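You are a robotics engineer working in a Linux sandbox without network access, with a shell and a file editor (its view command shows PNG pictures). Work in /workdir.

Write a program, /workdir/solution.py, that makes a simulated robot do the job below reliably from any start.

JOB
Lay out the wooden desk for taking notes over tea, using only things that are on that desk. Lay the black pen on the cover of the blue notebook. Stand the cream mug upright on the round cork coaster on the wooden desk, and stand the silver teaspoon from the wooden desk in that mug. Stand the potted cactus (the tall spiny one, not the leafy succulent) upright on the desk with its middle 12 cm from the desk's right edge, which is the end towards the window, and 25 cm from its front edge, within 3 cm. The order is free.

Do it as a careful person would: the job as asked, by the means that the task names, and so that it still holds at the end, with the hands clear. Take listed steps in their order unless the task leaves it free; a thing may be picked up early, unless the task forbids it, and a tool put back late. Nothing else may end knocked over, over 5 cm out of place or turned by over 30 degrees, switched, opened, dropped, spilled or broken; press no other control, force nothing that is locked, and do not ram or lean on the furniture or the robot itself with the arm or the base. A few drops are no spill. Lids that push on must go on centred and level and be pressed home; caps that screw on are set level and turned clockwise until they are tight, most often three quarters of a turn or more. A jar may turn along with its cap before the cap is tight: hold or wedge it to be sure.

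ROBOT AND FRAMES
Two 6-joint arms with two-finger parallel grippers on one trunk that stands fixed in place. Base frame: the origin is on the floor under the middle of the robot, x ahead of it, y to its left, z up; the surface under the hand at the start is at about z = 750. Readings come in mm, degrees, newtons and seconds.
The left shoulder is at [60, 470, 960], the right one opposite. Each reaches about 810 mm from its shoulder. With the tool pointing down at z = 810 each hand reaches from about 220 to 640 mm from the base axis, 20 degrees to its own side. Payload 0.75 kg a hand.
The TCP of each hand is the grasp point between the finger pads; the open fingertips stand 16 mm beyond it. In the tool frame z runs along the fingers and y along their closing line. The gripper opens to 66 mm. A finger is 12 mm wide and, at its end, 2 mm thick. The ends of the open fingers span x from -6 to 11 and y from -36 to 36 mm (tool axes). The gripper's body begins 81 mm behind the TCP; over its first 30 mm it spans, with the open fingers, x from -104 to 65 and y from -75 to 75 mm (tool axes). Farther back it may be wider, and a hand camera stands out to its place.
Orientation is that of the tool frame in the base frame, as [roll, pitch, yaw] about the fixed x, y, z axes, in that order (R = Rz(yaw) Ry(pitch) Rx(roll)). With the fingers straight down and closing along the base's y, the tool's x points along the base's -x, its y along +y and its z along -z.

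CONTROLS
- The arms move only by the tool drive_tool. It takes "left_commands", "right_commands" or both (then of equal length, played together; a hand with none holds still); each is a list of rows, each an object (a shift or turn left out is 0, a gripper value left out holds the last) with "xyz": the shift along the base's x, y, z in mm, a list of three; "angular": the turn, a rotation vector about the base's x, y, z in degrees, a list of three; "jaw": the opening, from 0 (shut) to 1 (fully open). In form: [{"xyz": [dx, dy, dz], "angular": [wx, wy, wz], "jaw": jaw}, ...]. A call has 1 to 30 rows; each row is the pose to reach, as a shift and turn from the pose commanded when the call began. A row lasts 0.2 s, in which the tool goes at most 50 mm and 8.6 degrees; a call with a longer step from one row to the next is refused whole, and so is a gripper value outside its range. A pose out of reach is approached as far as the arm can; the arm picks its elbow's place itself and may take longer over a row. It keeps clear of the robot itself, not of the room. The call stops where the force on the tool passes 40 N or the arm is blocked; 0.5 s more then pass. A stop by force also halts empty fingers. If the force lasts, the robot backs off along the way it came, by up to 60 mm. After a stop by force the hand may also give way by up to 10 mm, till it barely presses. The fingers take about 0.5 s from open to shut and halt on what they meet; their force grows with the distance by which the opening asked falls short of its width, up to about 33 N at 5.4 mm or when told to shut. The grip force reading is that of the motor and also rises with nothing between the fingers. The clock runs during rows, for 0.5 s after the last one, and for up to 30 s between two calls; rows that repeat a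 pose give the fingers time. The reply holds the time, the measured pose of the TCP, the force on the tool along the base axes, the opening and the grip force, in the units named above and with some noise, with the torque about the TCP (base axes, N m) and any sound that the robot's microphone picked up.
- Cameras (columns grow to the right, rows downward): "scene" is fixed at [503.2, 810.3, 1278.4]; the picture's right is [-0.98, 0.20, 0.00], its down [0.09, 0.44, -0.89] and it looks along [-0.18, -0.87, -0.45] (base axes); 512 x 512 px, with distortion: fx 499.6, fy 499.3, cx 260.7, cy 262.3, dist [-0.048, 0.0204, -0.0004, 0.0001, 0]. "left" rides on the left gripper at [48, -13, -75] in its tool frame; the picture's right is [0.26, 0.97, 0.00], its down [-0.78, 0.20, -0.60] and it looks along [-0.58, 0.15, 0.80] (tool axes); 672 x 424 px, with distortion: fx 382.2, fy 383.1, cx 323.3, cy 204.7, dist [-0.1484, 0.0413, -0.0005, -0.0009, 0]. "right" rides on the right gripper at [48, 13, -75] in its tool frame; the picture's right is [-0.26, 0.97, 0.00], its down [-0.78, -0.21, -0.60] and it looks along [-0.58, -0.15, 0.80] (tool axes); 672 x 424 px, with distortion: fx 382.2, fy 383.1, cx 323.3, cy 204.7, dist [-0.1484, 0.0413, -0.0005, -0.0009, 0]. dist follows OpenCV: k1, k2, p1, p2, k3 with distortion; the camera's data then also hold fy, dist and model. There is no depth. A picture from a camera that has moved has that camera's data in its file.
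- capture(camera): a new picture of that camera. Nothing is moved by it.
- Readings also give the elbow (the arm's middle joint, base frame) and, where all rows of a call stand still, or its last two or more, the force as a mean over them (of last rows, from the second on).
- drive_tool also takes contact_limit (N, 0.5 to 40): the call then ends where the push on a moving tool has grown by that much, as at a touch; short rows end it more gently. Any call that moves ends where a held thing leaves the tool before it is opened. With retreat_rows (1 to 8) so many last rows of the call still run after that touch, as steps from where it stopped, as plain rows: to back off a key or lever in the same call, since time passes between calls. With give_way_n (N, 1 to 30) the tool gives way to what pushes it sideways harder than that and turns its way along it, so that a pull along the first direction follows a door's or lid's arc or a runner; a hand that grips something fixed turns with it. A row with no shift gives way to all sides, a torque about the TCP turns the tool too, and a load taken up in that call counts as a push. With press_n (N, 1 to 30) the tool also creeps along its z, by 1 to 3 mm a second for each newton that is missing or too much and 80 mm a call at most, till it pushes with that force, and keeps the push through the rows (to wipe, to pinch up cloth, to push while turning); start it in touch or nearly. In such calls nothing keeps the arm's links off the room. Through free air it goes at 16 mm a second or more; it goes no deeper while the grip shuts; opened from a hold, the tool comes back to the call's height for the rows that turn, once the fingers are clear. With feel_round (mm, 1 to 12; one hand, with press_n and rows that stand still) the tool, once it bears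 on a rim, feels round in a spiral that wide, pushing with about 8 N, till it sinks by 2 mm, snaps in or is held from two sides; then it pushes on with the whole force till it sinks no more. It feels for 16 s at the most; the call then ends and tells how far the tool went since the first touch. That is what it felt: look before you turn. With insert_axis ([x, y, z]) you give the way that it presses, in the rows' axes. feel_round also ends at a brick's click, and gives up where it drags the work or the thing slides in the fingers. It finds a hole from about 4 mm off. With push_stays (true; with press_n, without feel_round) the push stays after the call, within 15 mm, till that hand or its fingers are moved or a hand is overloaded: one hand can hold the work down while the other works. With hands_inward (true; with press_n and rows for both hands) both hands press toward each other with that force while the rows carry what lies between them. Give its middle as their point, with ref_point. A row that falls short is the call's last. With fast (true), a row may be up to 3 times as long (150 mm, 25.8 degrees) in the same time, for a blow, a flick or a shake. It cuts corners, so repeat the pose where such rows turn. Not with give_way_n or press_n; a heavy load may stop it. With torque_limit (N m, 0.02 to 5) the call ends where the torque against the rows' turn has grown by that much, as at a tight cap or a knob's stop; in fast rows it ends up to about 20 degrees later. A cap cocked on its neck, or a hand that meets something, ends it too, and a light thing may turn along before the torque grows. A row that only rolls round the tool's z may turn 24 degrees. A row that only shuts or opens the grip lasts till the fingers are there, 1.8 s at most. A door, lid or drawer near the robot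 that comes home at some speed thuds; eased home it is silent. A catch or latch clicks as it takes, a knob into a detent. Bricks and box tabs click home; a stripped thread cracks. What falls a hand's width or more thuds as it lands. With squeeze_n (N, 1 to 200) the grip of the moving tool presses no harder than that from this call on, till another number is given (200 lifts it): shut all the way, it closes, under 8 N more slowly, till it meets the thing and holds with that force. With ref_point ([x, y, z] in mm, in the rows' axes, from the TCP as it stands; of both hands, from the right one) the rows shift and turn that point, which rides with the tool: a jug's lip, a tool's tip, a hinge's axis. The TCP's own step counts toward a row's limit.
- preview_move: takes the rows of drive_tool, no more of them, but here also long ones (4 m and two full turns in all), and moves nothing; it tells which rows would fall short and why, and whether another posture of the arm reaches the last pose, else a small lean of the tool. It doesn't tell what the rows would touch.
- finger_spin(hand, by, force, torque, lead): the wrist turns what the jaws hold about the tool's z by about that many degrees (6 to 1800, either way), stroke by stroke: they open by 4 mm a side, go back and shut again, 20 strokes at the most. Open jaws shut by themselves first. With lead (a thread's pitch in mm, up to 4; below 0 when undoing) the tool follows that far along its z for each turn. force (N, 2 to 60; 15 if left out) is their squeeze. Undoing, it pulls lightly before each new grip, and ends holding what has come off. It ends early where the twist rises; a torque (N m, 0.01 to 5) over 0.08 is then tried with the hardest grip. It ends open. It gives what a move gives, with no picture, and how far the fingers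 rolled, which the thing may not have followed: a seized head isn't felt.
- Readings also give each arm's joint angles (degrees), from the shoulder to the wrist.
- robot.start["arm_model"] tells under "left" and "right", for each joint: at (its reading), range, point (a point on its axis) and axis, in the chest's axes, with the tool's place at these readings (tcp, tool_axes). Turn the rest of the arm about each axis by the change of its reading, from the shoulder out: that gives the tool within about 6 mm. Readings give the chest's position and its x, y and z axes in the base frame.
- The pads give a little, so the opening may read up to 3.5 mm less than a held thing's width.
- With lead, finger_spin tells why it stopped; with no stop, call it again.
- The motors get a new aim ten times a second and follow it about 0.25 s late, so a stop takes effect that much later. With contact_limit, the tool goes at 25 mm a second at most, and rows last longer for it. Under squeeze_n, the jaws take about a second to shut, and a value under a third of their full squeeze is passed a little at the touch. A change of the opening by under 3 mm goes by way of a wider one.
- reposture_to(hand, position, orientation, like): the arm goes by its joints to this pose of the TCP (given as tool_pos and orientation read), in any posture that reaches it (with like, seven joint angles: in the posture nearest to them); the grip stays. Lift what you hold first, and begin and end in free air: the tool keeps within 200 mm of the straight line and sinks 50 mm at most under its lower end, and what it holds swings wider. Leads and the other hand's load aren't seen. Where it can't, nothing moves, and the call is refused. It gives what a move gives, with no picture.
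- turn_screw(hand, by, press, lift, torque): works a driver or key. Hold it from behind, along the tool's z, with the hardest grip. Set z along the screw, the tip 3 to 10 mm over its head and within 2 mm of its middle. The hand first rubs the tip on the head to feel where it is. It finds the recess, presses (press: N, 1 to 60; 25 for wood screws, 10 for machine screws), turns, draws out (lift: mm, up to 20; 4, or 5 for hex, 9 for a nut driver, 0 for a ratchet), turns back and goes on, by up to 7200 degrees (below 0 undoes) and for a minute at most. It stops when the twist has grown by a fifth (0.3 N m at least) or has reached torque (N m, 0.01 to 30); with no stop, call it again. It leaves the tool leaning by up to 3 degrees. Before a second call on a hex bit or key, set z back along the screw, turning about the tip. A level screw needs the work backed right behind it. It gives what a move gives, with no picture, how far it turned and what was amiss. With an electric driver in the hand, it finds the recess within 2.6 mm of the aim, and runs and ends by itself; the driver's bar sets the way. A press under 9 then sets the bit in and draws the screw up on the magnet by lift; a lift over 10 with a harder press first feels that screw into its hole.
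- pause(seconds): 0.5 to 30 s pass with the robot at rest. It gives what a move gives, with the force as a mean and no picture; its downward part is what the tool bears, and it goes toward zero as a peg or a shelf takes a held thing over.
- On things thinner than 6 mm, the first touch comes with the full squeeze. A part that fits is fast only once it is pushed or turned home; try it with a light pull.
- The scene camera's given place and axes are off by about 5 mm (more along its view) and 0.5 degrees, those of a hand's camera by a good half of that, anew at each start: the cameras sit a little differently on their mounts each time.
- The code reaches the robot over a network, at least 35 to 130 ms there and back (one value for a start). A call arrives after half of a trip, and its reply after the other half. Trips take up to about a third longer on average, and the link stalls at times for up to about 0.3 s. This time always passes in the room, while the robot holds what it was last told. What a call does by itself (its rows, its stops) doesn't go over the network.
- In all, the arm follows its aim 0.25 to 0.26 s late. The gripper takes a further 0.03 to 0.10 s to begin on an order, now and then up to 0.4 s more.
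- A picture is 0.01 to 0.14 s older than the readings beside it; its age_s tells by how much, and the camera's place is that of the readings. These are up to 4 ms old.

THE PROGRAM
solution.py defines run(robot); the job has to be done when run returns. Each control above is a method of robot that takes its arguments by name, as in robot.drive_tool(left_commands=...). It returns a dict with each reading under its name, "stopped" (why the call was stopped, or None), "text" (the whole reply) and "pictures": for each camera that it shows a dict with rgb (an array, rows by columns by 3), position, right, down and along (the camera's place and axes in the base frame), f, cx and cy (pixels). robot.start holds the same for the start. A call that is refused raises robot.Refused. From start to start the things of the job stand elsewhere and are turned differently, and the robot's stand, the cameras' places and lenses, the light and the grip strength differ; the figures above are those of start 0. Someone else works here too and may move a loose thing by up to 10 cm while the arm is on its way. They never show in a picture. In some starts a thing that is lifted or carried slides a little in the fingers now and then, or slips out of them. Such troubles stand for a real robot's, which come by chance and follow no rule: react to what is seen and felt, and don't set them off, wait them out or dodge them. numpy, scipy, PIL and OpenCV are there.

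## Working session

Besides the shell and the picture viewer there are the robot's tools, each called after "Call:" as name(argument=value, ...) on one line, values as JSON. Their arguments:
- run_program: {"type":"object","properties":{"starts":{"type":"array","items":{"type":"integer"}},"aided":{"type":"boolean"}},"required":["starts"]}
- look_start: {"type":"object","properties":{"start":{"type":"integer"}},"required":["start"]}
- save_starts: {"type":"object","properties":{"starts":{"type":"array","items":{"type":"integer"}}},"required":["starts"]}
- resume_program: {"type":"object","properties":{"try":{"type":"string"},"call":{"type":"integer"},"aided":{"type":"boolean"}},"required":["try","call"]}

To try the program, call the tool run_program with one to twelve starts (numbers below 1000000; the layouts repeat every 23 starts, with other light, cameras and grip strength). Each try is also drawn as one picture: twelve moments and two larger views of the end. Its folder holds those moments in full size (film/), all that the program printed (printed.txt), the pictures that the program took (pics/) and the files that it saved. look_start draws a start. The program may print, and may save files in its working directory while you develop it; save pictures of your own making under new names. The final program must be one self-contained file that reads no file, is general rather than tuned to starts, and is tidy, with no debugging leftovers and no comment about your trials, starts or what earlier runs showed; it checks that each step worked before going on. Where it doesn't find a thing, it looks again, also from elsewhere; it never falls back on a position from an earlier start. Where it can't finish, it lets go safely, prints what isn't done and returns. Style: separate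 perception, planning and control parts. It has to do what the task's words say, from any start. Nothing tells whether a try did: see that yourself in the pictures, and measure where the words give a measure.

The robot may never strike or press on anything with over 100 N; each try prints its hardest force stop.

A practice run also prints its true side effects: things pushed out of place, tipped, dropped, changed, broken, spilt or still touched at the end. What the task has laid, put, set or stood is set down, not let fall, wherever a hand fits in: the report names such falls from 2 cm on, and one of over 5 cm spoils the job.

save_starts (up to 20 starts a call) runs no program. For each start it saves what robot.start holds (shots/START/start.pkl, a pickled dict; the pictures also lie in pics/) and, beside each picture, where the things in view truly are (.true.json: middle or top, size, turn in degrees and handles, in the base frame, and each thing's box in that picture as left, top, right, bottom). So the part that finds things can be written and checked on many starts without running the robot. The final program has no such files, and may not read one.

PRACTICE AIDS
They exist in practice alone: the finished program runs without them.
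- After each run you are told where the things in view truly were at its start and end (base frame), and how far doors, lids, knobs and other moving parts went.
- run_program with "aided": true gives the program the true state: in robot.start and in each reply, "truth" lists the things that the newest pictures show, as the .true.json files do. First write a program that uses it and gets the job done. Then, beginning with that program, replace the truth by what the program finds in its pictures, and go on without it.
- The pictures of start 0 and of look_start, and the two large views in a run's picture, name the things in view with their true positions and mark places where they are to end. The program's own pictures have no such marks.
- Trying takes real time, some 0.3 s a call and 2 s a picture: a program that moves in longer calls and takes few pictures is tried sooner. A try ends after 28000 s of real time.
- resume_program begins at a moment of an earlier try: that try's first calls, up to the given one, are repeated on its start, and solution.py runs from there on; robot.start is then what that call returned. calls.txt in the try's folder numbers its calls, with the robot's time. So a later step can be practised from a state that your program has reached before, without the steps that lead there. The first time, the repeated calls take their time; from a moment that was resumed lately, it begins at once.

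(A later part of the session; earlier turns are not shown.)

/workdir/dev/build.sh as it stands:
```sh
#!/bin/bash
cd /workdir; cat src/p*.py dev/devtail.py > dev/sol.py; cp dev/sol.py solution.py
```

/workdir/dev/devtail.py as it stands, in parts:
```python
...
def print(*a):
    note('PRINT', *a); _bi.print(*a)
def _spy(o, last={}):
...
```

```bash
    def glance(self, hand, calibrate=True):
        """A sight from where a hand stands."""
        for holder in filter(self.rig.loads.get, HANDS):
            self.scene.things[self.rig.loads[holder].name] = self.rig.held(holder)
        view = self.photograph(hand)
        if calibrate:
            self.calibration.extend(view, list(self.scene.things.values()))
        return Sight(view)

    def look(self, hands, points, distance, elevation, earlier=(), near=None, calibrate=True, **wishes):
        """A sight of some points, from a new side, by the first free hand that can show them; else None."""
        for hand in itertools.filterfalse(self.rig.loads.get, hands):
            postures = self.rig.space(hand).viewpoints(
                self.samples[hand], self.calibration.mount(hand), points, self.rig.arms.joints(hand) if near is None else near,
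                distance, rad(elevation), [sight.view.eye for sight in earlier], **wishes)
            if any(self.rig.go(hand, joints) for joints in postures[:6]):
                return self.glance(hand, calibrate)
        note("no viewpoint", hands, points.mean(0))
        return None

    def nearest_hands(self, place):
        return sorted(HANDS, key=lambda hand: norm(self.rig.tool(hand)[:3, 3] - place) + norm(SHOULDER[hand] - place))

    def survey(self):
        """Looks over the desk from high up, calibrates, and finds the desk and all that is on it."""
        scene, arms = self.scene, self.rig.arms
        views = [self.view_of(hand, self.robot.start["pictures"][hand]) for hand in HANDS]
        for station in SURVEY:
            arms.follow({hand: joint_line(arms.joints(hand), posture(hand, station)) for hand in HANDS})
            views += [self.photograph(camera) for camera in HANDS + ("scene",) * (station == SURVEY[1])]
        arms.follow({hand: joint_line(arms.joints(hand), posture(hand, REST)) for hand in HANDS})
        self.calibration.learn(views)
        sights = [Sight(view) for view in views if view.camera in HANDS]
        scene.desk = find_desk(self.calibration.grains, sights)
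        if scene.desk is None:
            raise Trouble("the wooden desk was not found")
        self.find_monitor(sights)
        scene.take_stock(sights)
        self.calibration.polish(list(scene.things.values()))
        for name in list(scene.things):
            scene.relocate(name, sights, 20)
        scene.map_clutter(sights)
        self.find_edges(sights)

    def find_monitor(self, sights):
        """Finds the monitor, with further looks toward the back of the desk where the sights don't show enough of it."""
        back, extra = transform(self.scene.desk.pose, [(560, y, z) for y in (220, 400, 580) for z in (140, 240)]), []
        self.scene.monitor = find_monitor(sights)
        while self.scene.monitor is None and len(extra) < 5:
            sight = self.look(self.nearest_hands(back.mean(0)), back, 380, 25, extra[:-1], calibrate=False, height=DESK_Z + 220)
            if sight is None:
                return
            extra.append(sight)
            sights.append(sight)
            self.scene.monitor = find_monitor(sights)

    def find_edges(self, sights):
        """Measures the desk's edges, with low looks under the trunk where that hides one."""
        scene, extra = self.scene, []
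        scene.desk = find_desk(self.calibration.grains, sights)
        while not all(scene.desk.edges_seen) and len(extra) < 4:
            across, along = combinations((-80, -50, -20), (20, 90, 160))
            local = (along + 150, across) if scene.desk.edges_seen[0] else (across, along)
            sight = self.look(("right", "left"), transform(scene.desk.pose, np.c_[local[0], local[1], 0 * along]), 300, 15,
                              extra, height=DESK_Z + 30)
            if sight is None:
                return
            extra.append(sight)
            scene.desk = find_desk(self.calibration.grains, sights + extra)

    def locate(self, name, hands=None, near=None):
        """Looks at a thing from close by, then from elsewhere, then all over the desk; tells whether it was found."""
        scene, sights = self.scene, []
        for distance in (230, 330, 420) if name in scene.things else ():
            thing = scene.things[name]
            sight = self.look(hands or self.nearest_hands(thing.place), key_points(thing), distance,
                              50 if name in ("mug", "cactus") else 62, sights, near, ignore=(name, "notebook", "coaster"))
            if sight:
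                sights.append(sight)
                if scene.relocate(name, sights):
                    self.check_bystanders(sights, name)
                    return True
        return self.search(name, sights)

    def search(self, name, sights):
        """Forgets where a thing was, and sweeps the desk for it."""
        self.scene.things.pop(name, None)
        for u, v in ((150, 150), (420, 150), (150, 450), (400, 400), (200, 680), (580, 100)):
            points = self.scene.desk.point(u, v) + ring(110, 0, 8)
            hands = sorted(HANDS, key=lambda hand: norm(SHOULDER[hand] - points.mean(0)))
            self.rig.rest(hands[1])
            sights += filter(None, [self.look(hands, points, 380, 65, calibrate=False, ignore=tuple(SHAPES))])
        self.scene.take_stock(sights)
        return name in self.scene.things

    def check_bystanders(self, sights, *but):
        """Follows up things that the pictures show to have been moved; tells whether there were any."""
        held = [load.name for load in self.rig.loads.values() if load]
        gone = self.scene.gone_from_place([name for name in self.scene.things if name not in held + list(but)], sights)
        return any([self.scene.relocate(name, sights) for name in gone])

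    def check_hold(self, hand, sights):
        """Takes note of how a thing now hangs in a hand; tells whether the pictures show it."""
        name, tool = self.rig.loads[hand].name, self.rig.tool(hand)
        self.scene.things[name] = self.rig.held(hand)
        found = self.scene.find_held(name, tool, sights)
        self.rig.loads[hand] = Load(name, inverse(tool) @ self.scene.things[name].pose)
        return found

    def watch(self, hand, target):
        """Looks, also with the free hand, at a load and at the target under it; tells whether the target was found."""
        names = [name for name in (self.rig.loads[hand].name, target) if name]
        sights = [self.glance(hand)]
        points = np.vstack([key_points(self.scene.things[name]) for name in names])
        for distance in (270, 340, 420):
            sights += filter(None, [self.look([other_hand(hand)], points, distance, 38, sights, ignore=names, height=DESK_Z + 110)])
            self.check_hold(hand, sights)
            if target is None or self.scene.relocate(target, sights):
                self.check_bystanders(sights[1:], target)
                return True
        return False


E
cat > src/p8_job.py <<'E'
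# ======================================================================================================
# The job: moving the things
# ======================================================================================================

ORDER = ("pen", "mug", "spoon", "cactus")
NOT_DONE = {"pen": "the pen does not lie on the notebook", "mug": "the mug does not stand on the coaster",
            "spoon": "the teaspoon does not stand in the mug", "cactus": "the cactus does not stand in its place"}


class Job:
    """Moves the things one by one, and checks each step."""

    TRIES = 7

    def __init__(self, robot):
        self.scene = Scene()
        self.rig = Rig(robot, Calibration(robot.start), self.scene)
        self.arms, self.lookout = self.rig.arms, Lookout(robot, self.rig)

    def spaces(self, hands=HANDS):
        """The room that each of these arms has while the other one rests."""
        return [self.rig.space(hand, posture(other_hand(hand), REST)) for hand in hands]

    def postures(self):
        return {hand: self.arms.joints(hand) for hand in HANDS}

    def plan(self, name):
        """A pick for a thing, and the places halfway to which it is to go first where it lies awkwardly."""
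        places = final_places(name, self.scene)
        pick = best_pick(self.spaces(), name, places, self.postures())
        note("plan", name, pick and (pick.hand, round(pick.cost, 2)))
        if pick is None or pick.cost > AWKWARD + 1:
            halfway = halfway_places(self.spaces(), name, places, self.postures())
            first = halfway and best_pick(self.spaces(), name, halfway, self.postures())
            note("halfway", first and (first.hand, round(first.cost, 2), first.put.goal[:2, 3]))
            if first and (pick is None or first.cost < pick.cost - 1):
                return first, halfway
        if pick is None:
            raise Trouble("there is no way to take it")
        return pick, None

    def approach(self, name, places, pick):
        """Brings the open hand over the thing; gives the pick as a picture from there corrects it."""
        hand = pick.hand
        self.rig.rest(other_hand(hand))
        if not self.lookout.locate(name, [hand], pick.hover):
            raise Trouble("it was not found")
        pick = best_pick(self.spaces([hand]), name, places, self.postures())
        if pick is None or not self.rig.go(hand, pick.hover):
            raise Trouble("there is no way to it")
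        note("pick", hand, "tilt", np.degrees(np.arccos(-pick.grasp[2, 2] * .99999)).round(), (inverse(self.scene.things[name].pose) @ pick.grasp)[:3, 3], round(pick.cost, 1))
        expected, sights = self.scene.things[name], [self.lookout.glance(hand)]
        if not self.scene.confirm(name, sights) or self.lookout.check_bystanders(sights, name):
            raise Trouble("things have been moved")
        return pick._replace(grasp=self.scene.things[name].pose @ inverse(expected.pose) @ pick.grasp)

    def grasp(self, name, pick):
        """Closes in on the thing, grips it and lifts it."""
        rig, hand, handling = self.rig, pick.hand, HANDLING[name]
        ready = backed_off(pick.grasp, 14 if handling.press else 45)
        rig.slide(hand, ready, gap=handling.open_gap)
        rig.settle(hand, ready)
        rig.slide(hand, shifted(pick.grasp, -handling.press * UP), 35, may_touch=True)
        miss = (rig.tool(hand) - pick.grasp)[:3, 3]
        note("grasp miss", miss, miss @ pick.grasp[:3, :3])
        if norm(miss) > 8:
            raise Trouble("the fingers met something on their way")
        if not handling.press:
            self.arms.relax(hand)
        self.arms.set_gap(hand, 0, 5)
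        tool = rig.tool(hand)
        off_centre = transform(inverse(tool), [pick.grasp[:3, 3]])[0, 1]
        rig.loads[hand] = Load(name, frame(origin=(0, -off_centre, 0)) @ inverse(tool) @ self.scene.things[name].pose)
        note("gripped", name, self.arms.gap(hand), (tool - pick.grasp)[:3, 3])
        for shift in pick.lifts:
            self.check_grip(hand)
            rig.slide(hand, shifted(tool, shift), 50)
        self.check_grip(hand)

    def check_grip(self, hand):
        if not self.rig.grips(hand):
            raise Trouble("the fingers do not hold it")

    def carry(self, hand, places):
        """Takes the load to just above the best of the places."""
        for _ in range(2):
            space, load, joints = self.rig.space(hand), self.rig.loads[hand], self.arms.joints(hand)
            for _, put in itertools.islice(plan_puts(space, load.name, load.pose[None], joints[None], np.zeros(1), places), 30):
                path = carry_path(space, joints, put)
                if path is not None:
                    self.arms.follow({hand: path}, 130)
                    self.check_grip(hand)
                    return put
            self.rig.rest(other_hand(hand))
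        raise Trouble("there is no way to carry it")

    def lower(self, hand, put):
        """Lowers the load till it is borne; tells whether it came all the way down."""
        if self.rig.loads[hand].name == "spoon":
            self.rig.settle(hand, put.above, 4)
        for height, speed in ((9, 50), (-2, 25)):
            miss = self.rig.slide(hand, shifted(put.release, height * UP), speed, may_touch=height < 0)
            note("put miss", height, miss)
            self.check_grip(hand)
            if miss[2] > 10:
                return False
        self.arms.relax(hand)
        return True

    def stands_well(self, hand, put):
        """Whether a tall load is seen to stand upright at its place, before it is let go."""
        if self.rig.loads[hand].name in THIN:
            return True
        self.lookout.check_hold(hand, [self.lookout.glance(camera, calibrate=False) for camera in HANDS])
        thing = self.rig.held(hand)
        miss = thing.place - put.goal[:3, 3]
        note("stands", miss, np.degrees(np.arccos(thing.pose[2, 2] * .99999)))
        return thing.pose[2, 2] > np.cos(rad(10)) and norm(miss[:2]) < 7 and miss[2] < 10

    def let_go(self, hand, put):
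        name = self.rig.loads[hand].name
        self.arms.set_gap(hand, HANDLING[name].release_gap)
        self.rig.loads[hand], self.scene.things[name] = None, Thing(name, put.goal)
        self.rig.slide(hand, put.away, 50)
        self.arms.set_gap(hand, FULL_GAP, 1)

    def deliver(self, hand, halfway=None):
        """Sets the load down at its final place, or at one of the places halfway, going by pictures of both."""
        name = self.rig.loads[hand].name
        put = self.carry(hand, halfway or final_places(name, self.scene))
        for _ in range(5):
            if not self.lookout.watch(hand, None if halfway else TARGET[name]):
                raise Trouble(f"the {TARGET[name]} was not found")
            watched, put = put, self.carry(hand, halfway or final_places(name, self.scene))
            if norm((put.above - watched.above)[:3, 3]) > 35 or norm(turn_between(put.above, watched.above)) > rad(25):
                continue
            if self.lower(hand, put) and self.stands_well(hand, put):
                return self.let_go(hand, put)
            self.rig.slide(hand, put.above)
        raise Trouble("it does not come to rest in its place")

    def move(self, name):
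        """One go at taking a thing to its place, or halfway."""
        for needed in filter(None, (name, TARGET[name])):
            if needed not in self.scene.things and not self.lookout.search(needed, []):
                raise Trouble(f"the {needed} was not found")
        pick, halfway = self.plan(name)
        pick = self.approach(name, halfway or final_places(name, self.scene), pick)
        self.grasp(name, pick)
        self.deliver(pick.hand, halfway)

    def put_aside(self, hand):
        """Sets a load down on bare desk, or failing that on whatever is under it."""
        thing = self.rig.held(hand)
        with contextlib.suppress(Trouble):
            self.deliver(hand, free_places(self.rig.space(hand), thing.name, thing.place))
        if self.rig.loads[hand] and self.rig.grips(hand):
            height = min(hull[:, 2].min() for hull in self.rig.held(hand).hulls()) - DESK_Z
            with contextlib.suppress(Trouble):
                self.rig.slide(hand, shifted(self.rig.tool(hand), -height * UP), 25, may_touch=True)

    def recover(self, hand):
        """Empties a hand, opens it and draws it clear."""
        rig = self.rig
        if rig.loads[hand] and rig.grips(hand):
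            self.put_aside(hand)
        if rig.loads[hand]:
            thing, rig.loads[hand] = rig.held(hand), None
            self.scene.things[thing.name] = Thing(thing.name, upright(*thing.place[:2], yaw_of(thing.pose)))
            self.arms.set_gap(hand, HANDLING[thing.name].release_gap)
        if rig.space(hand).clearance(self.arms.joints(hand)) < 15:
            rig.slide(hand, backed_off(rig.tool(hand), 55))
        self.arms.set_gap(hand, FULL_GAP, 1)

    def attempt(self, name, step, *arguments):
        """Runs a step; where it goes wrong, says so and frees the hands."""
        try:
            step(*arguments)
        except Trouble as trouble:
            print(f"{name}: {trouble}")
            for hand in HANDS:
                with contextlib.suppress(Trouble):
                    self.recover(hand)

    def open_steps(self):
        return [name for name in ORDER if not is_done(name, self.scene)]

    def work(self):
        """Works till a last look at every thing shows the job done, or the tries are used up."""
        self.lookout.survey()
        tries, checked = dict.fromkeys(ORDER, 0), set()
        while True:
            to_do = [name for name in self.open_steps() if tries[name] < self.TRIES]
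            if "mug" in to_do and "spoon" in to_do:
                to_do.remove("spoon")
            if to_do:
                name = min(to_do, key=lambda name: tries[name] // 3)
                tries[name], checked = tries[name] + 1, set()
                self.attempt(name, self.move, name)
            elif len(checked) < len(ORDER):
                name = next(name for name in ORDER if name not in checked)
            else:
                return
            if name in self.scene.things:
                self.attempt(name, self.lookout.locate, name)
            checked.add(name)


def run(robot):
    job = Job(robot)
    job.attempt("the job", job.work)
    for hand in HANDS * 2:
        job.attempt("clearing the hands", job.rig.rest, hand)
    for name in job.open_steps():
        print("Not done:", NOT_DONE[name])


E
sed -i 's/^import copy/import contextlib\nimport copy/' src/p0_head.py
sed -i 's/job = _JOB\[0\]$/job = _JOB[0].rig/; s/job.model(h)/job.calibration.arm(h)/' dev/devtail.py
python3 - <<'E'
import sys; sys.path.insert(0,'/workdir/dev')
from ed import *
sub('/workdir/dev/t10.py',"if not(t['name']=='coaster' and 'top' in t):","if not(t['name']=='coaster' and 'top' in t or t['name']=='teaspoon' and t['centre'][2]>780):")
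between('/workdir/dev/t10.py',"        P=[plan_pick","    print('%2d'",'''        S=[space(h,sc) for h in HANDS]; R={h:posture(h,REST) for h in HANDS}
        p=best_pick(S,n,final_places(n,sc),R); pre=''
        if p is None or p.cost>AWKWARD+1:
            hw=halfway_places(S,n,final_places(n,sc),R); f=hw and best_pick(S,n,hw,R)
            pre='[direct %s via %s]'%(p and round(p.cost,1),f and (f.hand[0],round(f.cost,1),f.put.goal[:2,3].round(),f.lifts[-1].round()))
            if f:
                sc.things[n]=Thing(n,f.put.goal); p=best_pick([space(h,sc) for h in HANDS],n,final_places(n,sc),R)
        o.append('%s %s%s'%(n,pre,'NONE' if p is None else '%s %.1f t%2.0f/%2.0f %s%s'%(p.hand[0],p.cost,np.degrees(np.arccos(-p.grasp[2,2])),np.degrees(np.arccos(min(1,-p.put.release[2,2]))),'%3.0f'%(inverse(sc.things[n].pose)@p.grasp@[3,0,16*(n in THIN),1])[0 if n in THIN else 2],'*' if len(p.lifts)>2 else ' ')))
        sc.things[n]=Thing(n,p.put.goal if p else final_places(n,sc).poses[0])
''')
E
dev/build.sh; python3 dev/t10.py
```

```text
 0 pen l 1.7 t 0/ 0  -2  | mug l 1.9 t30/30  81  | spoon r 2.8 t30/40 -34  | cactus r 2.1 t50/50  32  0.6s
 1 pen l 1.4 t 0/ 0  -2  | mug l 1.3 t10/10  79  | spoon l 4.9 t20/50 -41  | cactus r 2.6 t58/58  32  0.8s
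 2 pen l 1.5 t 0/ 0  -2  | mug r 1.8 t20/20  80  | spoon r 3.1 t20/50 -34  | cactus r 2.1 t50/50  32  0.7s
 3 pen l 1.9 t 0/ 0  -2  | mug l 2.8 t40/40  83  | spoon r 3.1 t20/50 -33  | cactus r 2.1 t58/58  32  0.5s
 4 pen l 2.9 t 0/ 0  32  | mug l 3.8 t40/40  82  | spoon r 3.0 t30/40 -34  | cactus r 1.7 t50/50  32  0.8s
 5 pen l 1.9 t 0/ 0  -2* | mug l 3.6 t40/40  83  | spoon r 3.7 t 0/70 -38  | cactus r 1.7 t50/50  32  0.8s
 6 pen l 1.6 t 0/ 0  -2  | mug l 2.3 t30/30  81  | spoon l 5.2 t10/60 -41  | cactus r 1.9 t50/50  32  0.7s
 7 pen l 2.6 t 0/ 0 -13* | mug r 1.6 t10/10  79  | spoon [direct 11.6 via ('r', 5.3, array([ 318.00, -285.00]), array([ 30.00,   0.00,  30.00]))]r 2.8 t30/40 -34  | cactus r 1.6 t50/50  32  7.5s
 8 pen l 1.2 t 0/ 0  -2  | mug l 2.7 t30/30  81  | spoon l 3.4 t10/60 -41  | cactus r 2.5 t50/50  32  0.6s
 9 pen r 2.6 t12/12   2  | mug r 1.8 t20/20  80  | spoon r 3.7 t 0/70 -38  | cactus r 2.1 t50/50  32* 0.8s
10 pen r 2.1 t20/20  -2  | mug r 2.0 t20/20  80  | spoon r 3.2 t20/50 -33  | cactus r 2.1 t50/50  32  0.6s
11 pen l 1.6 t 0/ 0   2  | mug l 4.9 t40/40  82  | spoon l 3.1 t30/40 -33  | cactus r 1.8 t50/50  32  0.6s
12 pen l 3.0 t16/16   3  | mug r 1.9 t20/20  80  | spoon r 3.1 t20/50 -34  | cactus r 3.1 t50/50  32  0.5s
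13 pen l 1.7 t 0/ 0   2  | mug r 2.5 t30/30  81  | spoon l 3.5 t10/60 -33  | cactus r 2.1 t58/58  32  0.6s
14 pen l 2.3 t10/10  -2  | mug r 2.7 t30/30  81  | spoon r 2.8 t30/40 -34  | cactus r 2.1 t50/50  32  0.6s
15 pen l 2.3 t10/10   2  | mug l 2.9 t40/40  83  | spoon r 4.1 t 0/70 -38  | cactus r 3.2 t58/58  32  0.6s
16 pen l 2.8 t30/30  -3  | mug r 2.7 t30/30  81  | spoon r 3.6 t 0/70 -34  | cactus r 1.6 t50/50  32  0.8s
17 pen l 2.1 t 0/ 0  -2  | mug l 2.8 t30/30  81  | spoon r 3.1 t20/50 -34  | cactus r 1.7 t50/50  32  0.7s
18 pen l 1.3 t 0/ 0  -2  | mug l 3.9 t40/40  82  | spoon r 3.6 t 0/70 -42  | cactus r 1.7 t50/50  32  0.6s
19 pen l 2.6 t 0/ 0  -2  | mug l 1.8 t20/20  80  | spoon [direct None via ('r', 3.2, array([ 329.00, -131.00]), array([ 30.00,   0.00,  30.00]))]r 2.9 t30/40 -42  | cactus r 2.1 t50/50  32  8.2s
20 pen l 2.2 t 0/ 0  -2  | mug r 1.7 t20/20  80  | spoon r 5.6 t10/80 -39* | cactus r 1.7 t50/50  32  0.8s
21 pen l 2.0 t10/10  -3  | mug l 2.8 t40/40  82  | spoon r 3.5 t10/60 -41  | cactus r 2.0 t50/50  32  0.5s
22 pen l 3.7 t40/40   2  | mug l 2.0 t30/30  81  | spoon r 3.5 t30/40 -42  | cactus r 1.8 t50/50  32  0.6sbash: git: command not found
```

Call:
run_program(starts=[1,2,5,7,9,19], aided=true)

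```text
start 1: the program ran to its end; ended at 433 s after 234 calls; force stops 0; side effects: none; picture: runs/010_start1/film.png
truly, at the start (base frame, mm): potted cactus middle [723.0, -232.0, 811.0], turned -112.0 degrees; desk window end top [270.0, -80.0, 750.0], turned -90.0 degrees; pen middle [271.0, 84.0, 755.0], turned -59.0 degrees; notebook middle [352.0, 311.0, 756.0], turned -30.0 degrees; mug middle [438.0, 104.0, 797.0], turned 98.0 degrees; coaster top [390.0, -20.0, 756.0], turned -90.0 degrees; teaspoon middle [225.0, -155.0, 757.0], turned -105.0 degrees; coaster middle [390.0, -20.0, 753.0], turned -90.0 degrees; night mode button middle [625.0, -39.0, 888.0], slid to -0.0 (shut 0.0, open 1.0); monitor power button middle [625.0, -39.0, 865.0], slid to -0.0 (shut 0.0, open 1.0)
truly, at the end (base frame, mm): potted cactus middle [378.0, -165.0, 811.0], turned -7.0 degrees; desk window end top [270.0, -80.0, 750.0], turned -90.0 degrees; pen middle [359.0, 311.0, 767.0], turned 58.0 degrees; notebook middle [352.0, 311.0, 756.0], turned -30.0 degrees; mug middle [394.0, -39.0, 803.0], turned -77.0 degrees; coaster top [390.0, -21.0, 756.0], turned -90.0 degrees; mouse battery cover middle [568.0, 398.0, 778.0], turned -102.0 degrees; computer mouse middle [591.0, 393.0, 764.0], turned -102.0 degrees; menu mouse button middle [617.0, 372.0, 777.0], slid to -0.0 (shut 0.0, open 1.0); mouse mat middle [601.0, 401.0, 751.0], turned -99.0 degrees
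truly, parts that move: night mode button slides from 0 (shut) to 1 (open) mm: -0 at the start, -0 to -0 on the way, -0 at the end; monitor power button slides from 0 (shut) to 1 (open) mm: -0 at the start, -0 to -0 on the way, -0 at the end; main mouse button slides from 0 (shut) to 1 (open) mm: -0 at the start, -0 to -0 on the way, -0 at the end; menu mouse button slides from 0 (shut) to 1 (open) mm: -0 at the start, -0 to -0 on the way, -0 at the end; scroll wheel turns from 0 (shut) to 360 (open) degrees: -0 at the start, -0 to -0 on the way, -0 at the end; down arrow key slides from 0 (shut) to 1 (open) mm: -0 at the start, -0 to -0 on the way, -0 at the end; left arrow key slides from 0 (shut) to 1 (open) mm: -0 at the start, -0 to -0 on the way, -0 at the end; second shift key slides from 0 (shut) to 1 (open) mm: -0 at the start, -0 to -0 on the way, -0 at the end
mug: the coaster was not found
mug: the coaster was not found
cpu 83 calls 234

start 2: the program ran to its end; ended at 313 s after 162 calls; force stops 0; side effects: none; picture: runs/010_start2/film.png
truly, at the start (base frame, mm): potted cactus middle [706.0, -323.0, 811.0], turned 41.0 degrees; desk window end top [320.0, -180.0, 750.0], turned -90.0 degrees; pen middle [310.0, -7.0, 755.0], turned -26.0 degrees; notebook middle [437.0, 169.0, 756.0], turned 178.0 degrees; mug middle [563.0, -71.0, 797.0], turned 38.0 degrees; coaster top [440.0, -120.0, 756.0], turned -90.0 degrees; teaspoon middle [255.0, -126.0, 757.0], turned -130.0 degrees; coaster middle [440.0, -120.0, 753.0], turned -90.0 degrees; mouse battery cover middle [618.0, 298.0, 778.0], turned -102.0 degrees
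truly, at the end (base frame, mm): potted cactus middle [424.0, -263.0, 811.0], turned 131.0 degrees; desk window end top [320.0, -180.0, 750.0], turned -90.0 degrees; pen middle [434.0, 169.0, 768.0], turned -92.0 degrees; notebook middle [438.0, 169.0, 756.0], turned 178.0 degrees; mug middle [430.0, -103.0, 803.0], turned 121.0 degrees; coaster top [440.0, -120.0, 756.0], turned -90.0 degrees; teaspoon middle [451.0, -126.0, 823.0], turned 137.0 degrees; mouse battery cover middle [618.0, 298.0, 778.0], turned -102.0 degrees
truly, parts that move: main mouse button slides from 0 (shut) to 1 (open) mm: -0 at the start, -0 to -0 on the way, -0 at the end; scroll wheel turns from 0 (shut) to 360 (open) degrees: -0 at the start, -0 to -0 on the way, -0 at the end; right arrow key slides from 0 (shut) to 1 (open) mm: -0 at the start, -0 to -0 on the way, -0 at the end; menu mouse button slides from 0 (shut) to 1 (open) mm: -0 at the start, -0 to -0 on the way, -0 at the end; down arrow key slides from 0 (shut) to 1 (open) mm: -0 at the start, -0 to -0 on the way, -0 at the end; up arrow key slides from 0 (shut) to 1 (open) mm: -0 at the start, -0 to -0 on the way, -0 at the end; touchpad slides from 0 (shut) to 1 (open) mm: -0 at the start, -0 to -0 on the way, -0 at the end; space bar slides from 0 (shut) to 1 (open) mm: -0 at the start, -0 to -0 on the way, -0 at the end
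mug: things have been moved
cpu 61 calls 162

start 5: the program ran to its end; ended at 377 s after 175 calls; force stops 1, the hardest at 40 N; side effects: none; picture: runs/010_start5/film.png
truly, at the start (base frame, mm): potted cactus middle [557.0, -303.0, 811.0], turned 94.0 degrees; desk window end top [320.0, -180.0, 750.0], turned -90.0 degrees; pen middle [238.0, -31.0, 755.0], turned -154.0 degrees; notebook middle [422.0, 166.0, 756.0], turned 93.0 degrees; mug middle [600.0, 45.0, 797.0], turned -77.0 degrees; coaster top [393.0, -153.0, 756.0], turned -174.0 degrees; teaspoon middle [267.0, -157.0, 757.0], turned 75.0 degrees; coaster middle [393.0, -153.0, 753.0], turned -174.0 degrees; night mode button middle [675.0, -139.0, 888.0], slid to -0.0 (shut 0.0, open 1.0); monitor power button middle [675.0, -139.0, 865.0], slid to -0.0 (shut 0.0, open 1.0)
truly, at the end (base frame, mm): potted cactus middle [560.0, -307.0, 811.0], turned 95.0 degrees; desk window end top [320.0, -180.0, 750.0], turned -90.0 degrees; pen middle [421.0, 171.0, 768.0], turned -175.0 degrees; notebook middle [422.0, 166.0, 756.0], turned 93.0 degrees; mug middle [381.0, -165.0, 803.0], turned -134.0 degrees; coaster top [393.0, -153.0, 756.0], turned -174.0 degrees; teaspoon middle [214.0, -229.0, 757.0], turned 76.0 degrees; night mode button middle [675.0, -139.0, 888.0], slid to -0.0 (shut 0.0, open 1.0); monitor power button middle [675.0, -139.0, 865.0], slid to -0.0 (shut 0.0, open 1.0); coaster middle [393.0, -153.0, 753.0], turned -174.0 degrees
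truly, parts that move: night mode button slides from 0 (shut) to 1 (open) mm: -0 at the start, -0 to -0 on the way, -0 at the end; monitor power button slides from 0 (shut) to 1 (open) mm: -0 at the start, -0 to -0 on the way, -0 at the end; main mouse button slides from 0 (shut) to 1 (open) mm: -0 at the start, -0 to -0 on the way, -0 at the end; scroll wheel turns from 0 (shut) to 360 (open) degrees: -0 at the start, -0 to -0 on the way, -0 at the end; menu mouse button slides from 0 (shut) to 1 (open) mm: -0 at the start, -0 to -0 on the way, -0 at the end; left arrow key slides from 0 (shut) to 1 (open) mm: -0 at the start, -0 to -0 on the way, -0 at the end; home key slides from 0 (shut) to 1 (open) mm: -0 at the start, -0 to -0 on the way, -0 at the end; monitor screen turns from 0 (shut) to 20 (open) degrees: -0.1 at the start, -0.1 to -0.1 on the way, -0.1 at the end
mug: there is no way to carry it
spoon: the fingers met something on their way
spoon: the fingers met something on their way
spoon: the fingers met something on their way
cactus: the fingers met something on their way
  r = _umath_linalg.det(a, signature=signature)
~~~~~~~~~~~~~~~~^^^^^^^^^^^^^^^^^^^^^^^^^^^^^^^^^^^^^^^^^^^^^^^^^^^^^^
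  File "scipy/spatial/transform/_rotation.pyx", line 1159, in scipy.spatial.transform._rotation.Rotation.from_matrix
    u, s, vh = gufunc(a, signature=signature)
               ~~~~~~^^^^^^^^^^^^^^^^^^^^^^^^
    raise LinAlgError("SVD did not converge")
numpy.linalg.LinAlgError: SVD did not converge

cpu 103 calls 175

start 7: the program ran to its end; ended at 550 s after 246 calls; force stops 3, the hardest at 51 N; side effects: none; picture: runs/010_start7/film.png
truly, at the start (base frame, mm): potted cactus middle [500.0, -242.0, 811.0], turned -136.0 degrees; desk window end top [270.0, -180.0, 750.0], turned -90.0 degrees; pen middle [234.0, -23.0, 755.0], turned 133.0 degrees; notebook middle [316.0, 207.0, 756.0], turned -93.0 degrees; mug middle [562.0, -121.0, 797.0], turned 39.0 degrees; coaster top [390.0, -120.0, 756.0], turned -90.0 degrees; teaspoon middle [218.0, -235.0, 757.0], turned 48.0 degrees; coaster middle [390.0, -120.0, 753.0], turned -90.0 degrees; night mode button middle [625.0, -139.0, 888.0], slid to -0.0 (shut 0.0, open 1.0); monitor power button middle [625.0, -139.0, 865.0], slid to -0.0 (shut 0.0, open 1.0)
truly, at the end (base frame, mm): potted cactus middle [375.0, -265.0, 811.0], turned -102.0 degrees; desk window end top [270.0, -180.0, 750.0], turned -90.0 degrees; pen middle [316.0, 207.0, 768.0], turned 176.0 degrees; notebook middle [316.0, 207.0, 756.0], turned -93.0 degrees; mug middle [400.0, -134.0, 803.0], turned -55.0 degrees; coaster top [391.0, -120.0, 756.0], turned -90.0 degrees; teaspoon middle [224.0, -287.0, 757.0], turned 49.0 degrees; mouse battery cover middle [568.0, 298.0, 778.0], turned -102.0 degrees; computer mouse middle [591.0, 293.0, 764.0], turned -102.0 degrees; mouse mat middle [601.0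, 301.0, 751.0], turned -99.0 degrees
truly, parts that move: night mode button slides from 0 (shut) to 1 (open) mm: -0 at the start, -0 to -0 on the way, -0 at the end; monitor power button slides from 0 (shut) to 1 (open) mm: -0 at the start, -0 to -0 on the way, -0 at the end; touchpad slides from 0 (shut) to 1 (open) mm: -0 at the start, -0 to -0 on the way, -0 at the end; backslash key slides from 0 (shut) to 1 (open) mm: -0 at the start, -0 to -0 on the way, -0 at the end; backspace key slides from 0 (shut) to 1 (open) mm: -0 at the start, -0 to -0 on the way, -0 at the end; equals key slides from 0 (shut) to 1 (open) mm: -0 at the start, -0 to -0 on the way, -0 at the end; delete key slides from 0 (shut) to 1 (open) mm: -0 at the start, -0 to -0 on the way, -0 at the end; main mouse button slides from 0 (shut) to 1 (open) mm: -0 at the start, -0 to -0 on the way, -0 at the end
spoon: the fingers met something on their way
spoon: stopped in row 8 (right hand): the force on the tool passed its limit at 51 N (the readings are from after the stop)
spoon: the fingers met something on their way
cactus: the fingers met something on their way
cactus: stopped in row 4 (right hand): the force on the tool passed its limit at 40 N (the readings are from after the stop)
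cactus: stopped in row 3 (right hand): the force on the tool passed its limit at 40 N (the readings are from after the stop)
spoon: the fingers met something on their way
spoon: the fingers met something on their way
spoon: the fingers met something on their way
spoon: the fingers met something on their way
Not done: the teaspoon does not stand in the mug
cpu 192 calls 246

start 9: the program ran to its end; ended at 744 s after 214 calls; force stops 0; side effects: none; picture: runs/010_start9/film.png
truly, at the start (base frame, mm): potted cactus middle [544.0, -506.0, 811.0], turned 72.0 degrees; desk window end top [276.0, -247.0, 750.0], turned -135.0 degrees; pen middle [351.0, -88.0, 755.0], turned -175.0 degrees; notebook middle [525.0, -37.0, 756.0], turned -134.0 degrees; mug middle [640.0, -259.0, 797.0], turned -77.0 degrees; coaster top [458.0, -236.0, 756.0], turned -44.0 degrees; teaspoon middle [290.0, -226.0, 757.0], turned 76.0 degrees; night mode button middle [556.0, -469.0, 888.0], slid to -0.0 (shut 0.0, open 1.0); monitor power button middle [556.0, -469.0, 865.0], slid to -0.0 (shut 0.0, open 1.0); coaster middle [458.0, -236.0, 753.0], turned -44.0 degrees
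truly, at the end (base frame, mm): potted cactus middle [544.0, -506.0, 811.0], turned 72.0 degrees; desk window end top [276.0, -247.0, 750.0], turned -135.0 degrees; pen middle [351.0, -88.0, 755.0], turned -175.0 degrees; notebook middle [525.0, -37.0, 756.0], turned -134.0 degrees; mug middle [640.0, -259.0, 797.0], turned -77.0 degrees; coaster top [458.0, -236.0, 756.0], turned -44.0 degrees; teaspoon middle [290.0, -226.0, 757.0], turned 76.0 degrees; night mode button middle [556.0, -469.0, 888.0], slid to -0.0 (shut 0.0, open 1.0); monitor power button middle [556.0, -469.0, 865.0], slid to -0.0 (shut 0.0, open 1.0); coaster middle [458.0, -236.0, 753.0], turned -44.0 degrees
truly, parts that move: night mode button slides from 0 (shut) to 1 (open) mm: -0 at the start, -0 to -0 on the way, -0 at the end; monitor power button slides from 0 (shut) to 1 (open) mm: -0 at the start, -0 to -0 on the way, -0 at the end; monitor screen turns from 0 (shut) to 20 (open) degrees: -0.1 at the start, -0.1 to -0.1 on the way, -0.1 at the end; monitor neck turns from 0 (shut) to -30 (open) degrees: 0 at the start, 0 to 0 on the way, 0 at the end; menu mouse button slides from 0 (shut) to 1 (open) mm: -0 at the start, -0 to -0 on the way, -0 at the end
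pen: there is no way to take it
pen: there is no way to take it
pen: there is no way to take it
mug: there is no way to take it
mug: there is no way to take it
mug: there is no way to take it
cactus: there is no way to take it
cactus: there is no way to take it
cactus: there is no way to take it
pen: there is no way to take it
pen: there is no way to take it
pen: there is no way to take it
mug: there is no way to take it
mug: there is no way to take it
mug: there is no way to take it
cactus: there is no way to take it
cactus: there is no way to take it
cactus: there is no way to take it
pen: there is no way to take it
mug: there is no way to take it
spoon: there is no way to take it
spoon: there is no way to take it
spoon: there is no way to take it
spoon: there is no way to take it
spoon: there is no way to take it
spoon: there is no way to take it
spoon: there is no way to take it
cactus: there is no way to take it
Not done: the pen does not lie on the notebook
Not done: the mug does not stand on the coaster
Not done: the teaspoon does not stand in the mug
Not done: the cactus does not stand in its place
cpu 500 calls 214

start 19: the program ran to its end; ended at 419 s after 214 calls; force stops 0; side effects: none; picture: runs/010_start19/film.png
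truly, at the start (base frame, mm): potted cactus middle [642.0, -142.0, 811.0], turned -9.0 degrees; desk window end top [270.0, -80.0, 750.0], turned -90.0 degrees; pen middle [247.0, 28.0, 755.0], turned -99.0 degrees; notebook middle [356.0, 329.0, 756.0], turned -86.0 degrees; mug middle [511.0, 81.0, 797.0], turned 113.0 degrees; coaster top [376.0, 29.0, 756.0], turned 93.0 degrees; teaspoon middle [229.0, -131.0, 757.0], turned 27.0 degrees; coaster middle [376.0, 29.0, 753.0], turned 93.0 degrees; mouse battery cover middle [568.0, 398.0, 778.0], turned -102.0 degrees; monitor screen middle [763.0, 169.0, 970.0], turned to -0.1 degrees (shut 0.0, open 20.0)
truly, at the end (base frame, mm): potted cactus middle [380.0, -161.0, 811.0], turned 81.0 degrees; desk window end top [270.0, -80.0, 750.0], turned -90.0 degrees; pen middle [346.0, 328.0, 767.0], turned -176.0 degrees; notebook middle [356.0, 329.0, 756.0], turned -86.0 degrees; mug middle [370.0, 45.0, 803.0], turned 118.0 degrees; coaster top [377.0, 28.0, 756.0], turned 94.0 degrees; teaspoon middle [385.0, 39.0, 821.0], turned -94.0 degrees; computer mouse middle [591.0, 393.0, 764.0], turned -102.0 degrees; mouse mat middle [601.0, 401.0, 751.0], turned -99.0 degrees
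truly, parts that move: monitor screen turns from 0 (shut) to 20 (open) degrees: -0.1 at the start, -0.1 to -0.1 on the way, -0.1 at the end; main mouse button slides from 0 (shut) to 1 (open) mm: -0 at the start, -0 to -0 on the way, -0 at the end; menu mouse button slides from 0 (shut) to 1 (open) mm: -0 at the start, -0 to -0 on the way, -0 at the end; scroll wheel turns from 0 (shut) to 360 (open) degrees: -0 at the start, -0 to -0 on the way, -0 at the end; right arrow key slides from 0 (shut) to 1 (open) mm: -0 at the start, -0 to -0 on the way, -0 at the end; end key slides from 0 (shut) to 1 (open) mm: -0 at the start, -0 to -0 on the way, -0 at the end; down arrow key slides from 0 (shut) to 1 (open) mm: -0 at the start, -0 to -0 on the way, -0 at the end; night mode button slides from 0 (shut) to 1 (open) mm: -0 at the start, -0 to -0 on the way, -0 at the end
pen: the fingers do not hold it
spoon: the fingers do not hold it
cpu 86 calls 214
```

```bash
cd /workdir && cat > dev/n.sh <<'E'
#!/bin/bash
# n.sh run from to [grep]: notes of calls from..to
awk -v a=$2 -v b=$3 '{n=$1; gsub(/[][]/,"",n); if (n+0>=a && n+0<=b) print}' /workdir/runs/$1/notes.txt | sed 's/array(//g; s/  */ /g; s/\[ /[/g; s/ \]/]/g; s/np.float64//g' | grep -E "${4:-.}" | cut -c1-${W:-170}
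E
chmod +x dev/n.sh; grep -n "PRINT" runs/010_start5/notes.txt | cut -c1-70|head -5; grep "PRINT" runs/010_start7/notes.txt | cut -c1-50 | head -6; grep -h "desk \[" runs/010*/notes.txt | cut -c1-110
```

```text
grep: runs/010_start5/notes.txt: No such file or directory
grep: runs/010_start7/notes.txt: No such file or directory
grep: runs/010*/notes.txt: No such file or directory
```

```bash
cd /workdir && ls -la runs/010_start5 runs/010_start2 runs/009_start2| head -40; tail -5 solution.py
```

```text
runs/009_start2:
total 41728
drwxr-xr-x  4 agent agent     4096 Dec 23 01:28 .
drwxr-xr-x 29 agent agent     4096 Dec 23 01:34 ..
-rw-r--r--  1 agent agent     3760 Jan  1  1970 calls.txt
drwxr-xr-x  2 agent agent     4096 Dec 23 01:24 film
-rw-r--r--  1 agent agent   988353 Jan  1  1970 film.png
-rw-r--r--  1 agent agent    26239 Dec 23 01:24 notes.txt
-rw-r--r--  1 agent agent    30938 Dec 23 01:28 notes2.txt
drwxr-xr-x  2 agent agent     4096 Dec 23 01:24 pics
-rw-r--r--  1 agent agent     1069 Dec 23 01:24 printed.txt
-rw-r--r--  1 agent agent 41557503 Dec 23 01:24 rec.pkl
-rw-r--r--  1 agent agent    90760 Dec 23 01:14 solution.py

runs/010_start2:
total 1124
drwxr-xr-x  4 agent agent    4096 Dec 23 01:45 .
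drwxr-xr-x 29 agent agent    4096 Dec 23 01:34 ..
-rw-r--r--  1 agent agent    3420 Jan  1  1970 calls.txt
drwxr-xr-x  2 agent agent    4096 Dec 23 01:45 film
-rw-r--r--  1 agent agent 1018873 Jan  1  1970 film.png
drwxr-xr-x  2 agent agent    4096 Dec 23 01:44 pics
-rw-r--r--  1 agent agent      45 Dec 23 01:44 printed.txt
-rw-r--r--  1 agent agent  104130 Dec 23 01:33 solution.py

runs/010_start5:
total 1196
drwxr-xr-x  4 agent agent    4096 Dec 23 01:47 .
drwxr-xr-x 29 agent agent    4096 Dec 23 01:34 ..
-rw-r--r--  1 agent agent    3727 Jan  1  1970 calls.txt
drwxr-xr-x  2 agent agent    4096 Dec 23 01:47 film
-rw-r--r--  1 agent agent 1092043 Jan  1  1970 film.png
drwxr-xr-x  2 agent agent    4096 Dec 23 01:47 pics
-rw-r--r--  1 agent agent    1159 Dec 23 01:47 printed.txt
-rw-r--r--  1 agent agent  104130 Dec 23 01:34 solution.py
    try: _run(_Rec(robot))
    except Exception: print(_tb.format_exc()[-700:])
    _bi.print('cpu %.0f calls %d' % (_tm.process_time() - t, len(_LOG)))
    if getattr(robot, 'is_replay', False): return
    open('notes.txt', 'w').write('\n'.join(_NOTES)); _pk.dump((dict(robot.start), _LOG), open('rec.pkl', 'wb'))
```

```bash
cd /workdir && sed -i "s/if getattr(robot, 'is_replay', False): return/if type(robot).__name__ == 'Replay': return/; s/    note('PRINT', \*a); _bi.print(\*a)/    note('PRINT', *a); s = ' '.join(map(str, a))\n    if sum('PRINT ' + s in n for n in _NOTES) < 2: _bi.print('[%d]' % len(_LOG), s[:60] if len(s) < 300 else s[-200:])/" dev/devtail.py && sed -i 's/_tb.format_exc()\[-700:\]/_tb.format_exc()/' dev/devtail.py && dev/build.sh && python3 -c "import solution"
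```

```text
(no output)
```

Call:
run_program(starts=[1,5,7,9], aided=true)

```text
start 1: the program ran to its end; ended at 655 s after 357 calls; force stops 0; side effects: none; picture: runs/011_start1/film.png
truly, at the start (base frame, mm): potted cactus middle [723.0, -232.0, 811.0], turned -112.0 degrees; desk window end top [270.0, -80.0, 750.0], turned -90.0 degrees; pen middle [271.0, 84.0, 755.0], turned -59.0 degrees; notebook middle [352.0, 311.0, 756.0], turned -30.0 degrees; mug middle [438.0, 104.0, 797.0], turned 98.0 degrees; coaster top [390.0, -20.0, 756.0], turned -90.0 degrees; teaspoon middle [225.0, -155.0, 757.0], turned -105.0 degrees; coaster middle [390.0, -20.0, 753.0], turned -90.0 degrees; night mode button middle [625.0, -39.0, 888.0], slid to -0.0 (shut 0.0, open 1.0); monitor power button middle [625.0, -39.0, 865.0], slid to -0.0 (shut 0.0, open 1.0)
truly, at the end (base frame, mm): potted cactus middle [375.0, -164.0, 811.0], turned -7.0 degrees; desk window end top [270.0, -80.0, 750.0], turned -90.0 degrees; pen middle [359.0, 312.0, 767.0], turned 58.0 degrees; notebook middle [354.0, 309.0, 756.0], turned -30.0 degrees; mug middle [501.0, 140.0, 797.0], turned 42.0 degrees; coaster top [390.0, -20.0, 756.0], turned -90.0 degrees; teaspoon middle [497.0, 138.0, 817.0], turned -129.0 degrees; mouse mat middle [601.0, 401.0, 751.0], turned -99.0 degrees
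truly, parts that move: night mode button slides from 0 (shut) to 1 (open) mm: -0 at the start, -0 to -0 on the way, -0 at the end; monitor power button slides from 0 (shut) to 1 (open) mm: -0 at the start, -0 to -0 on the way, -0 at the end; main mouse button slides from 0 (shut) to 1 (open) mm: -0 at the start, -0 to -0 on the way, -0 at the end; menu mouse button slides from 0 (shut) to 1 (open) mm: -0 at the start, -0 to -0 on the way, -0 at the end; scroll wheel turns from 0 (shut) to 360 (open) degrees: -0 at the start, -0 to -0 on the way, -0 at the end; down arrow key slides from 0 (shut) to 1 (open) mm: -0 at the start, -0 to -0 on the way, -0 at the end; left arrow key slides from 0 (shut) to 1 (open) mm: -0 at the start, -0 to -0 on the way, -0 at the end; second shift key slides from 0 (shut) to 1 (open) mm: -0 at the start, -0 to -0 on the way, -0 at the end
[58] mug: things have been moved
[84] mug: the coaster was not found
[357] Not done: the mug does not stand on the coaster
cpu 117 calls 357

start 5: the program ran to its end; ended at 360 s after 190 calls; force stops 0; side effects: none; picture: runs/011_start5/film.png
truly, at the start (base frame, mm): potted cactus middle [557.0, -303.0, 811.0], turned 94.0 degrees; desk window end top [320.0, -180.0, 750.0], turned -90.0 degrees; pen middle [238.0, -31.0, 755.0], turned -154.0 degrees; notebook middle [422.0, 166.0, 756.0], turned 93.0 degrees; mug middle [600.0, 45.0, 797.0], turned -77.0 degrees; coaster top [393.0, -153.0, 756.0], turned -174.0 degrees; teaspoon middle [267.0, -157.0, 757.0], turned 75.0 degrees; coaster middle [393.0, -153.0, 753.0], turned -174.0 degrees; night mode button middle [675.0, -139.0, 888.0], slid to -0.0 (shut 0.0, open 1.0); monitor power button middle [675.0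, -139.0, 865.0], slid to -0.0 (shut 0.0, open 1.0)
truly, at the end (base frame, mm): potted cactus middle [420.0, -262.0, 811.0], turned 124.0 degrees; desk window end top [320.0, -180.0, 750.0], turned -90.0 degrees; pen middle [418.0, 172.0, 768.0], turned -176.0 degrees; notebook middle [422.0, 166.0, 756.0], turned 93.0 degrees; mug middle [374.0, -161.0, 803.0], turned -170.0 degrees; coaster top [393.0, -153.0, 756.0], turned -174.0 degrees; teaspoon middle [409.0, -164.0, 825.0], turned 170.0 degrees; mouse battery cover middle [618.0, 298.0, 778.0], turned -102.0 degrees; coaster middle [393.0, -153.0, 753.0], turned -174.0 degrees
truly, parts that move: night mode button slides from 0 (shut) to 1 (open) mm: -0 at the start, -0 to -0 on the way, -0 at the end; monitor power button slides from 0 (shut) to 1 (open) mm: -0 at the start, -0 to -0 on the way, -0 at the end; main mouse button slides from 0 (shut) to 1 (open) mm: -0 at the start, -0 to -0 on the way, -0 at the end; scroll wheel turns from 0 (shut) to 360 (open) degrees: -0 at the start, -0 to -0 on the way, -0 at the end; menu mouse button slides from 0 (shut) to 1 (open) mm: -0 at the start, -0 to -0 on the way, -0 at the end; left arrow key slides from 0 (shut) to 1 (open) mm: -0 at the start, -0 to -0 on the way, -0 at the end; home key slides from 0 (shut) to 1 (open) mm: -0 at the start, -0 to -0 on the way, -0 at the end; monitor screen turns from 0 (shut) to 20 (open) degrees: -0.1 at the start, -0.1 to -0.1 on the way, -0.1 at the end
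[73] mug: there is no way to carry it
cpu 61 calls 190

start 7: the program ran to its end; ended at 405 s after 185 calls; force stops 2, the hardest at 40 N; side effects: none; picture: runs/011_start7/film.png
truly, at the start (base frame, mm): potted cactus middle [500.0, -242.0, 811.0], turned -136.0 degrees; desk window end top [270.0, -180.0, 750.0], turned -90.0 degrees; pen middle [234.0, -23.0, 755.0], turned 133.0 degrees; notebook middle [316.0, 207.0, 756.0], turned -93.0 degrees; mug middle [562.0, -121.0, 797.0], turned 39.0 degrees; coaster top [390.0, -120.0, 756.0], turned -90.0 degrees; teaspoon middle [218.0, -235.0, 757.0], turned 48.0 degrees; coaster middle [390.0, -120.0, 753.0], turned -90.0 degrees; night mode button middle [625.0, -139.0, 888.0], slid to -0.0 (shut 0.0, open 1.0); monitor power button middle [625.0, -139.0, 865.0], slid to -0.0 (shut 0.0, open 1.0)
truly, at the end (base frame, mm): potted cactus middle [500.0, -242.0, 811.0], turned -136.0 degrees; desk window end top [270.0, -180.0, 750.0], turned -90.0 degrees; pen middle [318.0, 205.0, 769.0], turned 163.0 degrees; notebook middle [317.0, 210.0, 756.0], turned -93.0 degrees; mug middle [409.0, -122.0, 803.0], turned -4.0 degrees; coaster top [390.0, -120.0, 756.0], turned -90.0 degrees; teaspoon middle [218.0, -235.0, 757.0], turned 48.0 degrees; night mode button middle [625.0, -139.0, 888.0], slid to -0.0 (shut 0.0, open 1.0); monitor power button middle [625.0, -139.0, 865.0], slid to -0.0 (shut 0.0, open 1.0); coaster middle [390.0, -120.0, 753.0], turned -90.0 degrees; monitor screen middle [763.0, 69.0, 970.0], turned to -0.1 degrees (shut 0.0, open 20.0); mouse battery cover middle [568.0, 298.0, 778.0], turned -102.0 degrees; computer mouse middle [591.0, 293.0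, 764.0], turned -102.0 degrees
truly, parts that move: night mode button slides from 0 (shut) to 1 (open) mm: -0 at the start, -0 to -0 on the way, -0 at the end; monitor power button slides from 0 (shut) to 1 (open) mm: -0 at the start, -0 to -0 on the way, -0 at the end; touchpad slides from 0 (shut) to 1 (open) mm: -0 at the start, -0 to -0 on the way, -0 at the end; backslash key slides from 0 (shut) to 1 (open) mm: -0 at the start, -0 to -0 on the way, -0 at the end; backspace key slides from 0 (shut) to 1 (open) mm: -0 at the start, -0 to -0 on the way, -0 at the end; equals key slides from 0 (shut) to 1 (open) mm: -0 at the start, -0 to -0 on the way, -0 at the end; delete key slides from 0 (shut) to 1 (open) mm: -0 at the start, -0 to -0 on the way, -0 at the end; main mouse button slides from 0 (shut) to 1 (open) mm: -0 at the start, -0 to -0 on the way, -0 at the end
[97] spoon: the fingers met something on their way
[136] cactus: things have been moved
[138] cactus: a move was refused: row 5 steps farther than a row c
[148] spoon: a move was refused: row 5 steps farther than a row ca
[150] spoon: stopped in row 2 (right hand): the force on the tool 
  r = _umath_linalg.det(a, signature=signature)
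    raise LinAlgError("SVD did not converge")
numpy.linalg.LinAlgError: SVD did not converge

cpu 119 calls 185

start 9: the program ran to its end; ended at 346 s after 174 calls; force stops 2, the hardest at 43 N; side effects: none; picture: runs/011_start9/film.png
truly, at the start (base frame, mm): potted cactus middle [544.0, -506.0, 811.0], turned 72.0 degrees; desk window end top [276.0, -247.0, 750.0], turned -135.0 degrees; pen middle [351.0, -88.0, 755.0], turned -175.0 degrees; notebook middle [525.0, -37.0, 756.0], turned -134.0 degrees; mug middle [640.0, -259.0, 797.0], turned -77.0 degrees; coaster top [458.0, -236.0, 756.0], turned -44.0 degrees; teaspoon middle [290.0, -226.0, 757.0], turned 76.0 degrees; night mode button middle [556.0, -469.0, 888.0], slid to -0.0 (shut 0.0, open 1.0); monitor power button middle [556.0, -469.0, 865.0], slid to -0.0 (shut 0.0, open 1.0); coaster middle [458.0, -236.0, 753.0], turned -44.0 degrees
truly, at the end (base frame, mm): potted cactus middle [285.0, -377.0, 811.0], turned -160.0 degrees; desk window end top [276.0, -247.0, 750.0], turned -135.0 degrees; pen middle [501.0, -64.0, 768.0], turned 136.0 degrees; notebook middle [525.0, -37.0, 756.0], turned -134.0 degrees; mug middle [439.0, -238.0, 803.0], turned -159.0 degrees; coaster top [458.0, -237.0, 756.0], turned -44.0 degrees; teaspoon middle [466.0, -218.0, 824.0], turned -114.0 degrees; coaster middle [458.0, -237.0, 753.0], turned -44.0 degrees
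truly, parts that move: night mode button slides from 0 (shut) to 1 (open) mm: -0 at the start, -0 to -0 on the way, -0 at the end; monitor power button slides from 0 (shut) to 1 (open) mm: -0 at the start, -0 to -0 on the way, -0 at the end; monitor screen turns from 0 (shut) to 20 (open) degrees: -0.1 at the start, -4 to 0.2 on the way, -4 at the end; monitor neck turns from 0 (shut) to -30 (open) degrees: 0 at the start, 0 to 30 on the way, 30 at the end; menu mouse button slides from 0 (shut) to 1 (open) mm: -0 at the start, -0 to -0 on the way, -0 at the end; scroll wheel turns from 0 (shut) to 360 (open) degrees: -0 at the start, -0 to -0 on the way, -0 at the end; main mouse button slides from 0 (shut) to 1 (open) mm: -0 at the start, -0 to -0 on the way, -0 at the end
[82] spoon: stopped in row 1 (right hand): the force on the tool 
[97] spoon: stopped in row 1 (right hand): the force on the tool 
[132] cactus: there is no way to it
cpu 69 calls 174
```

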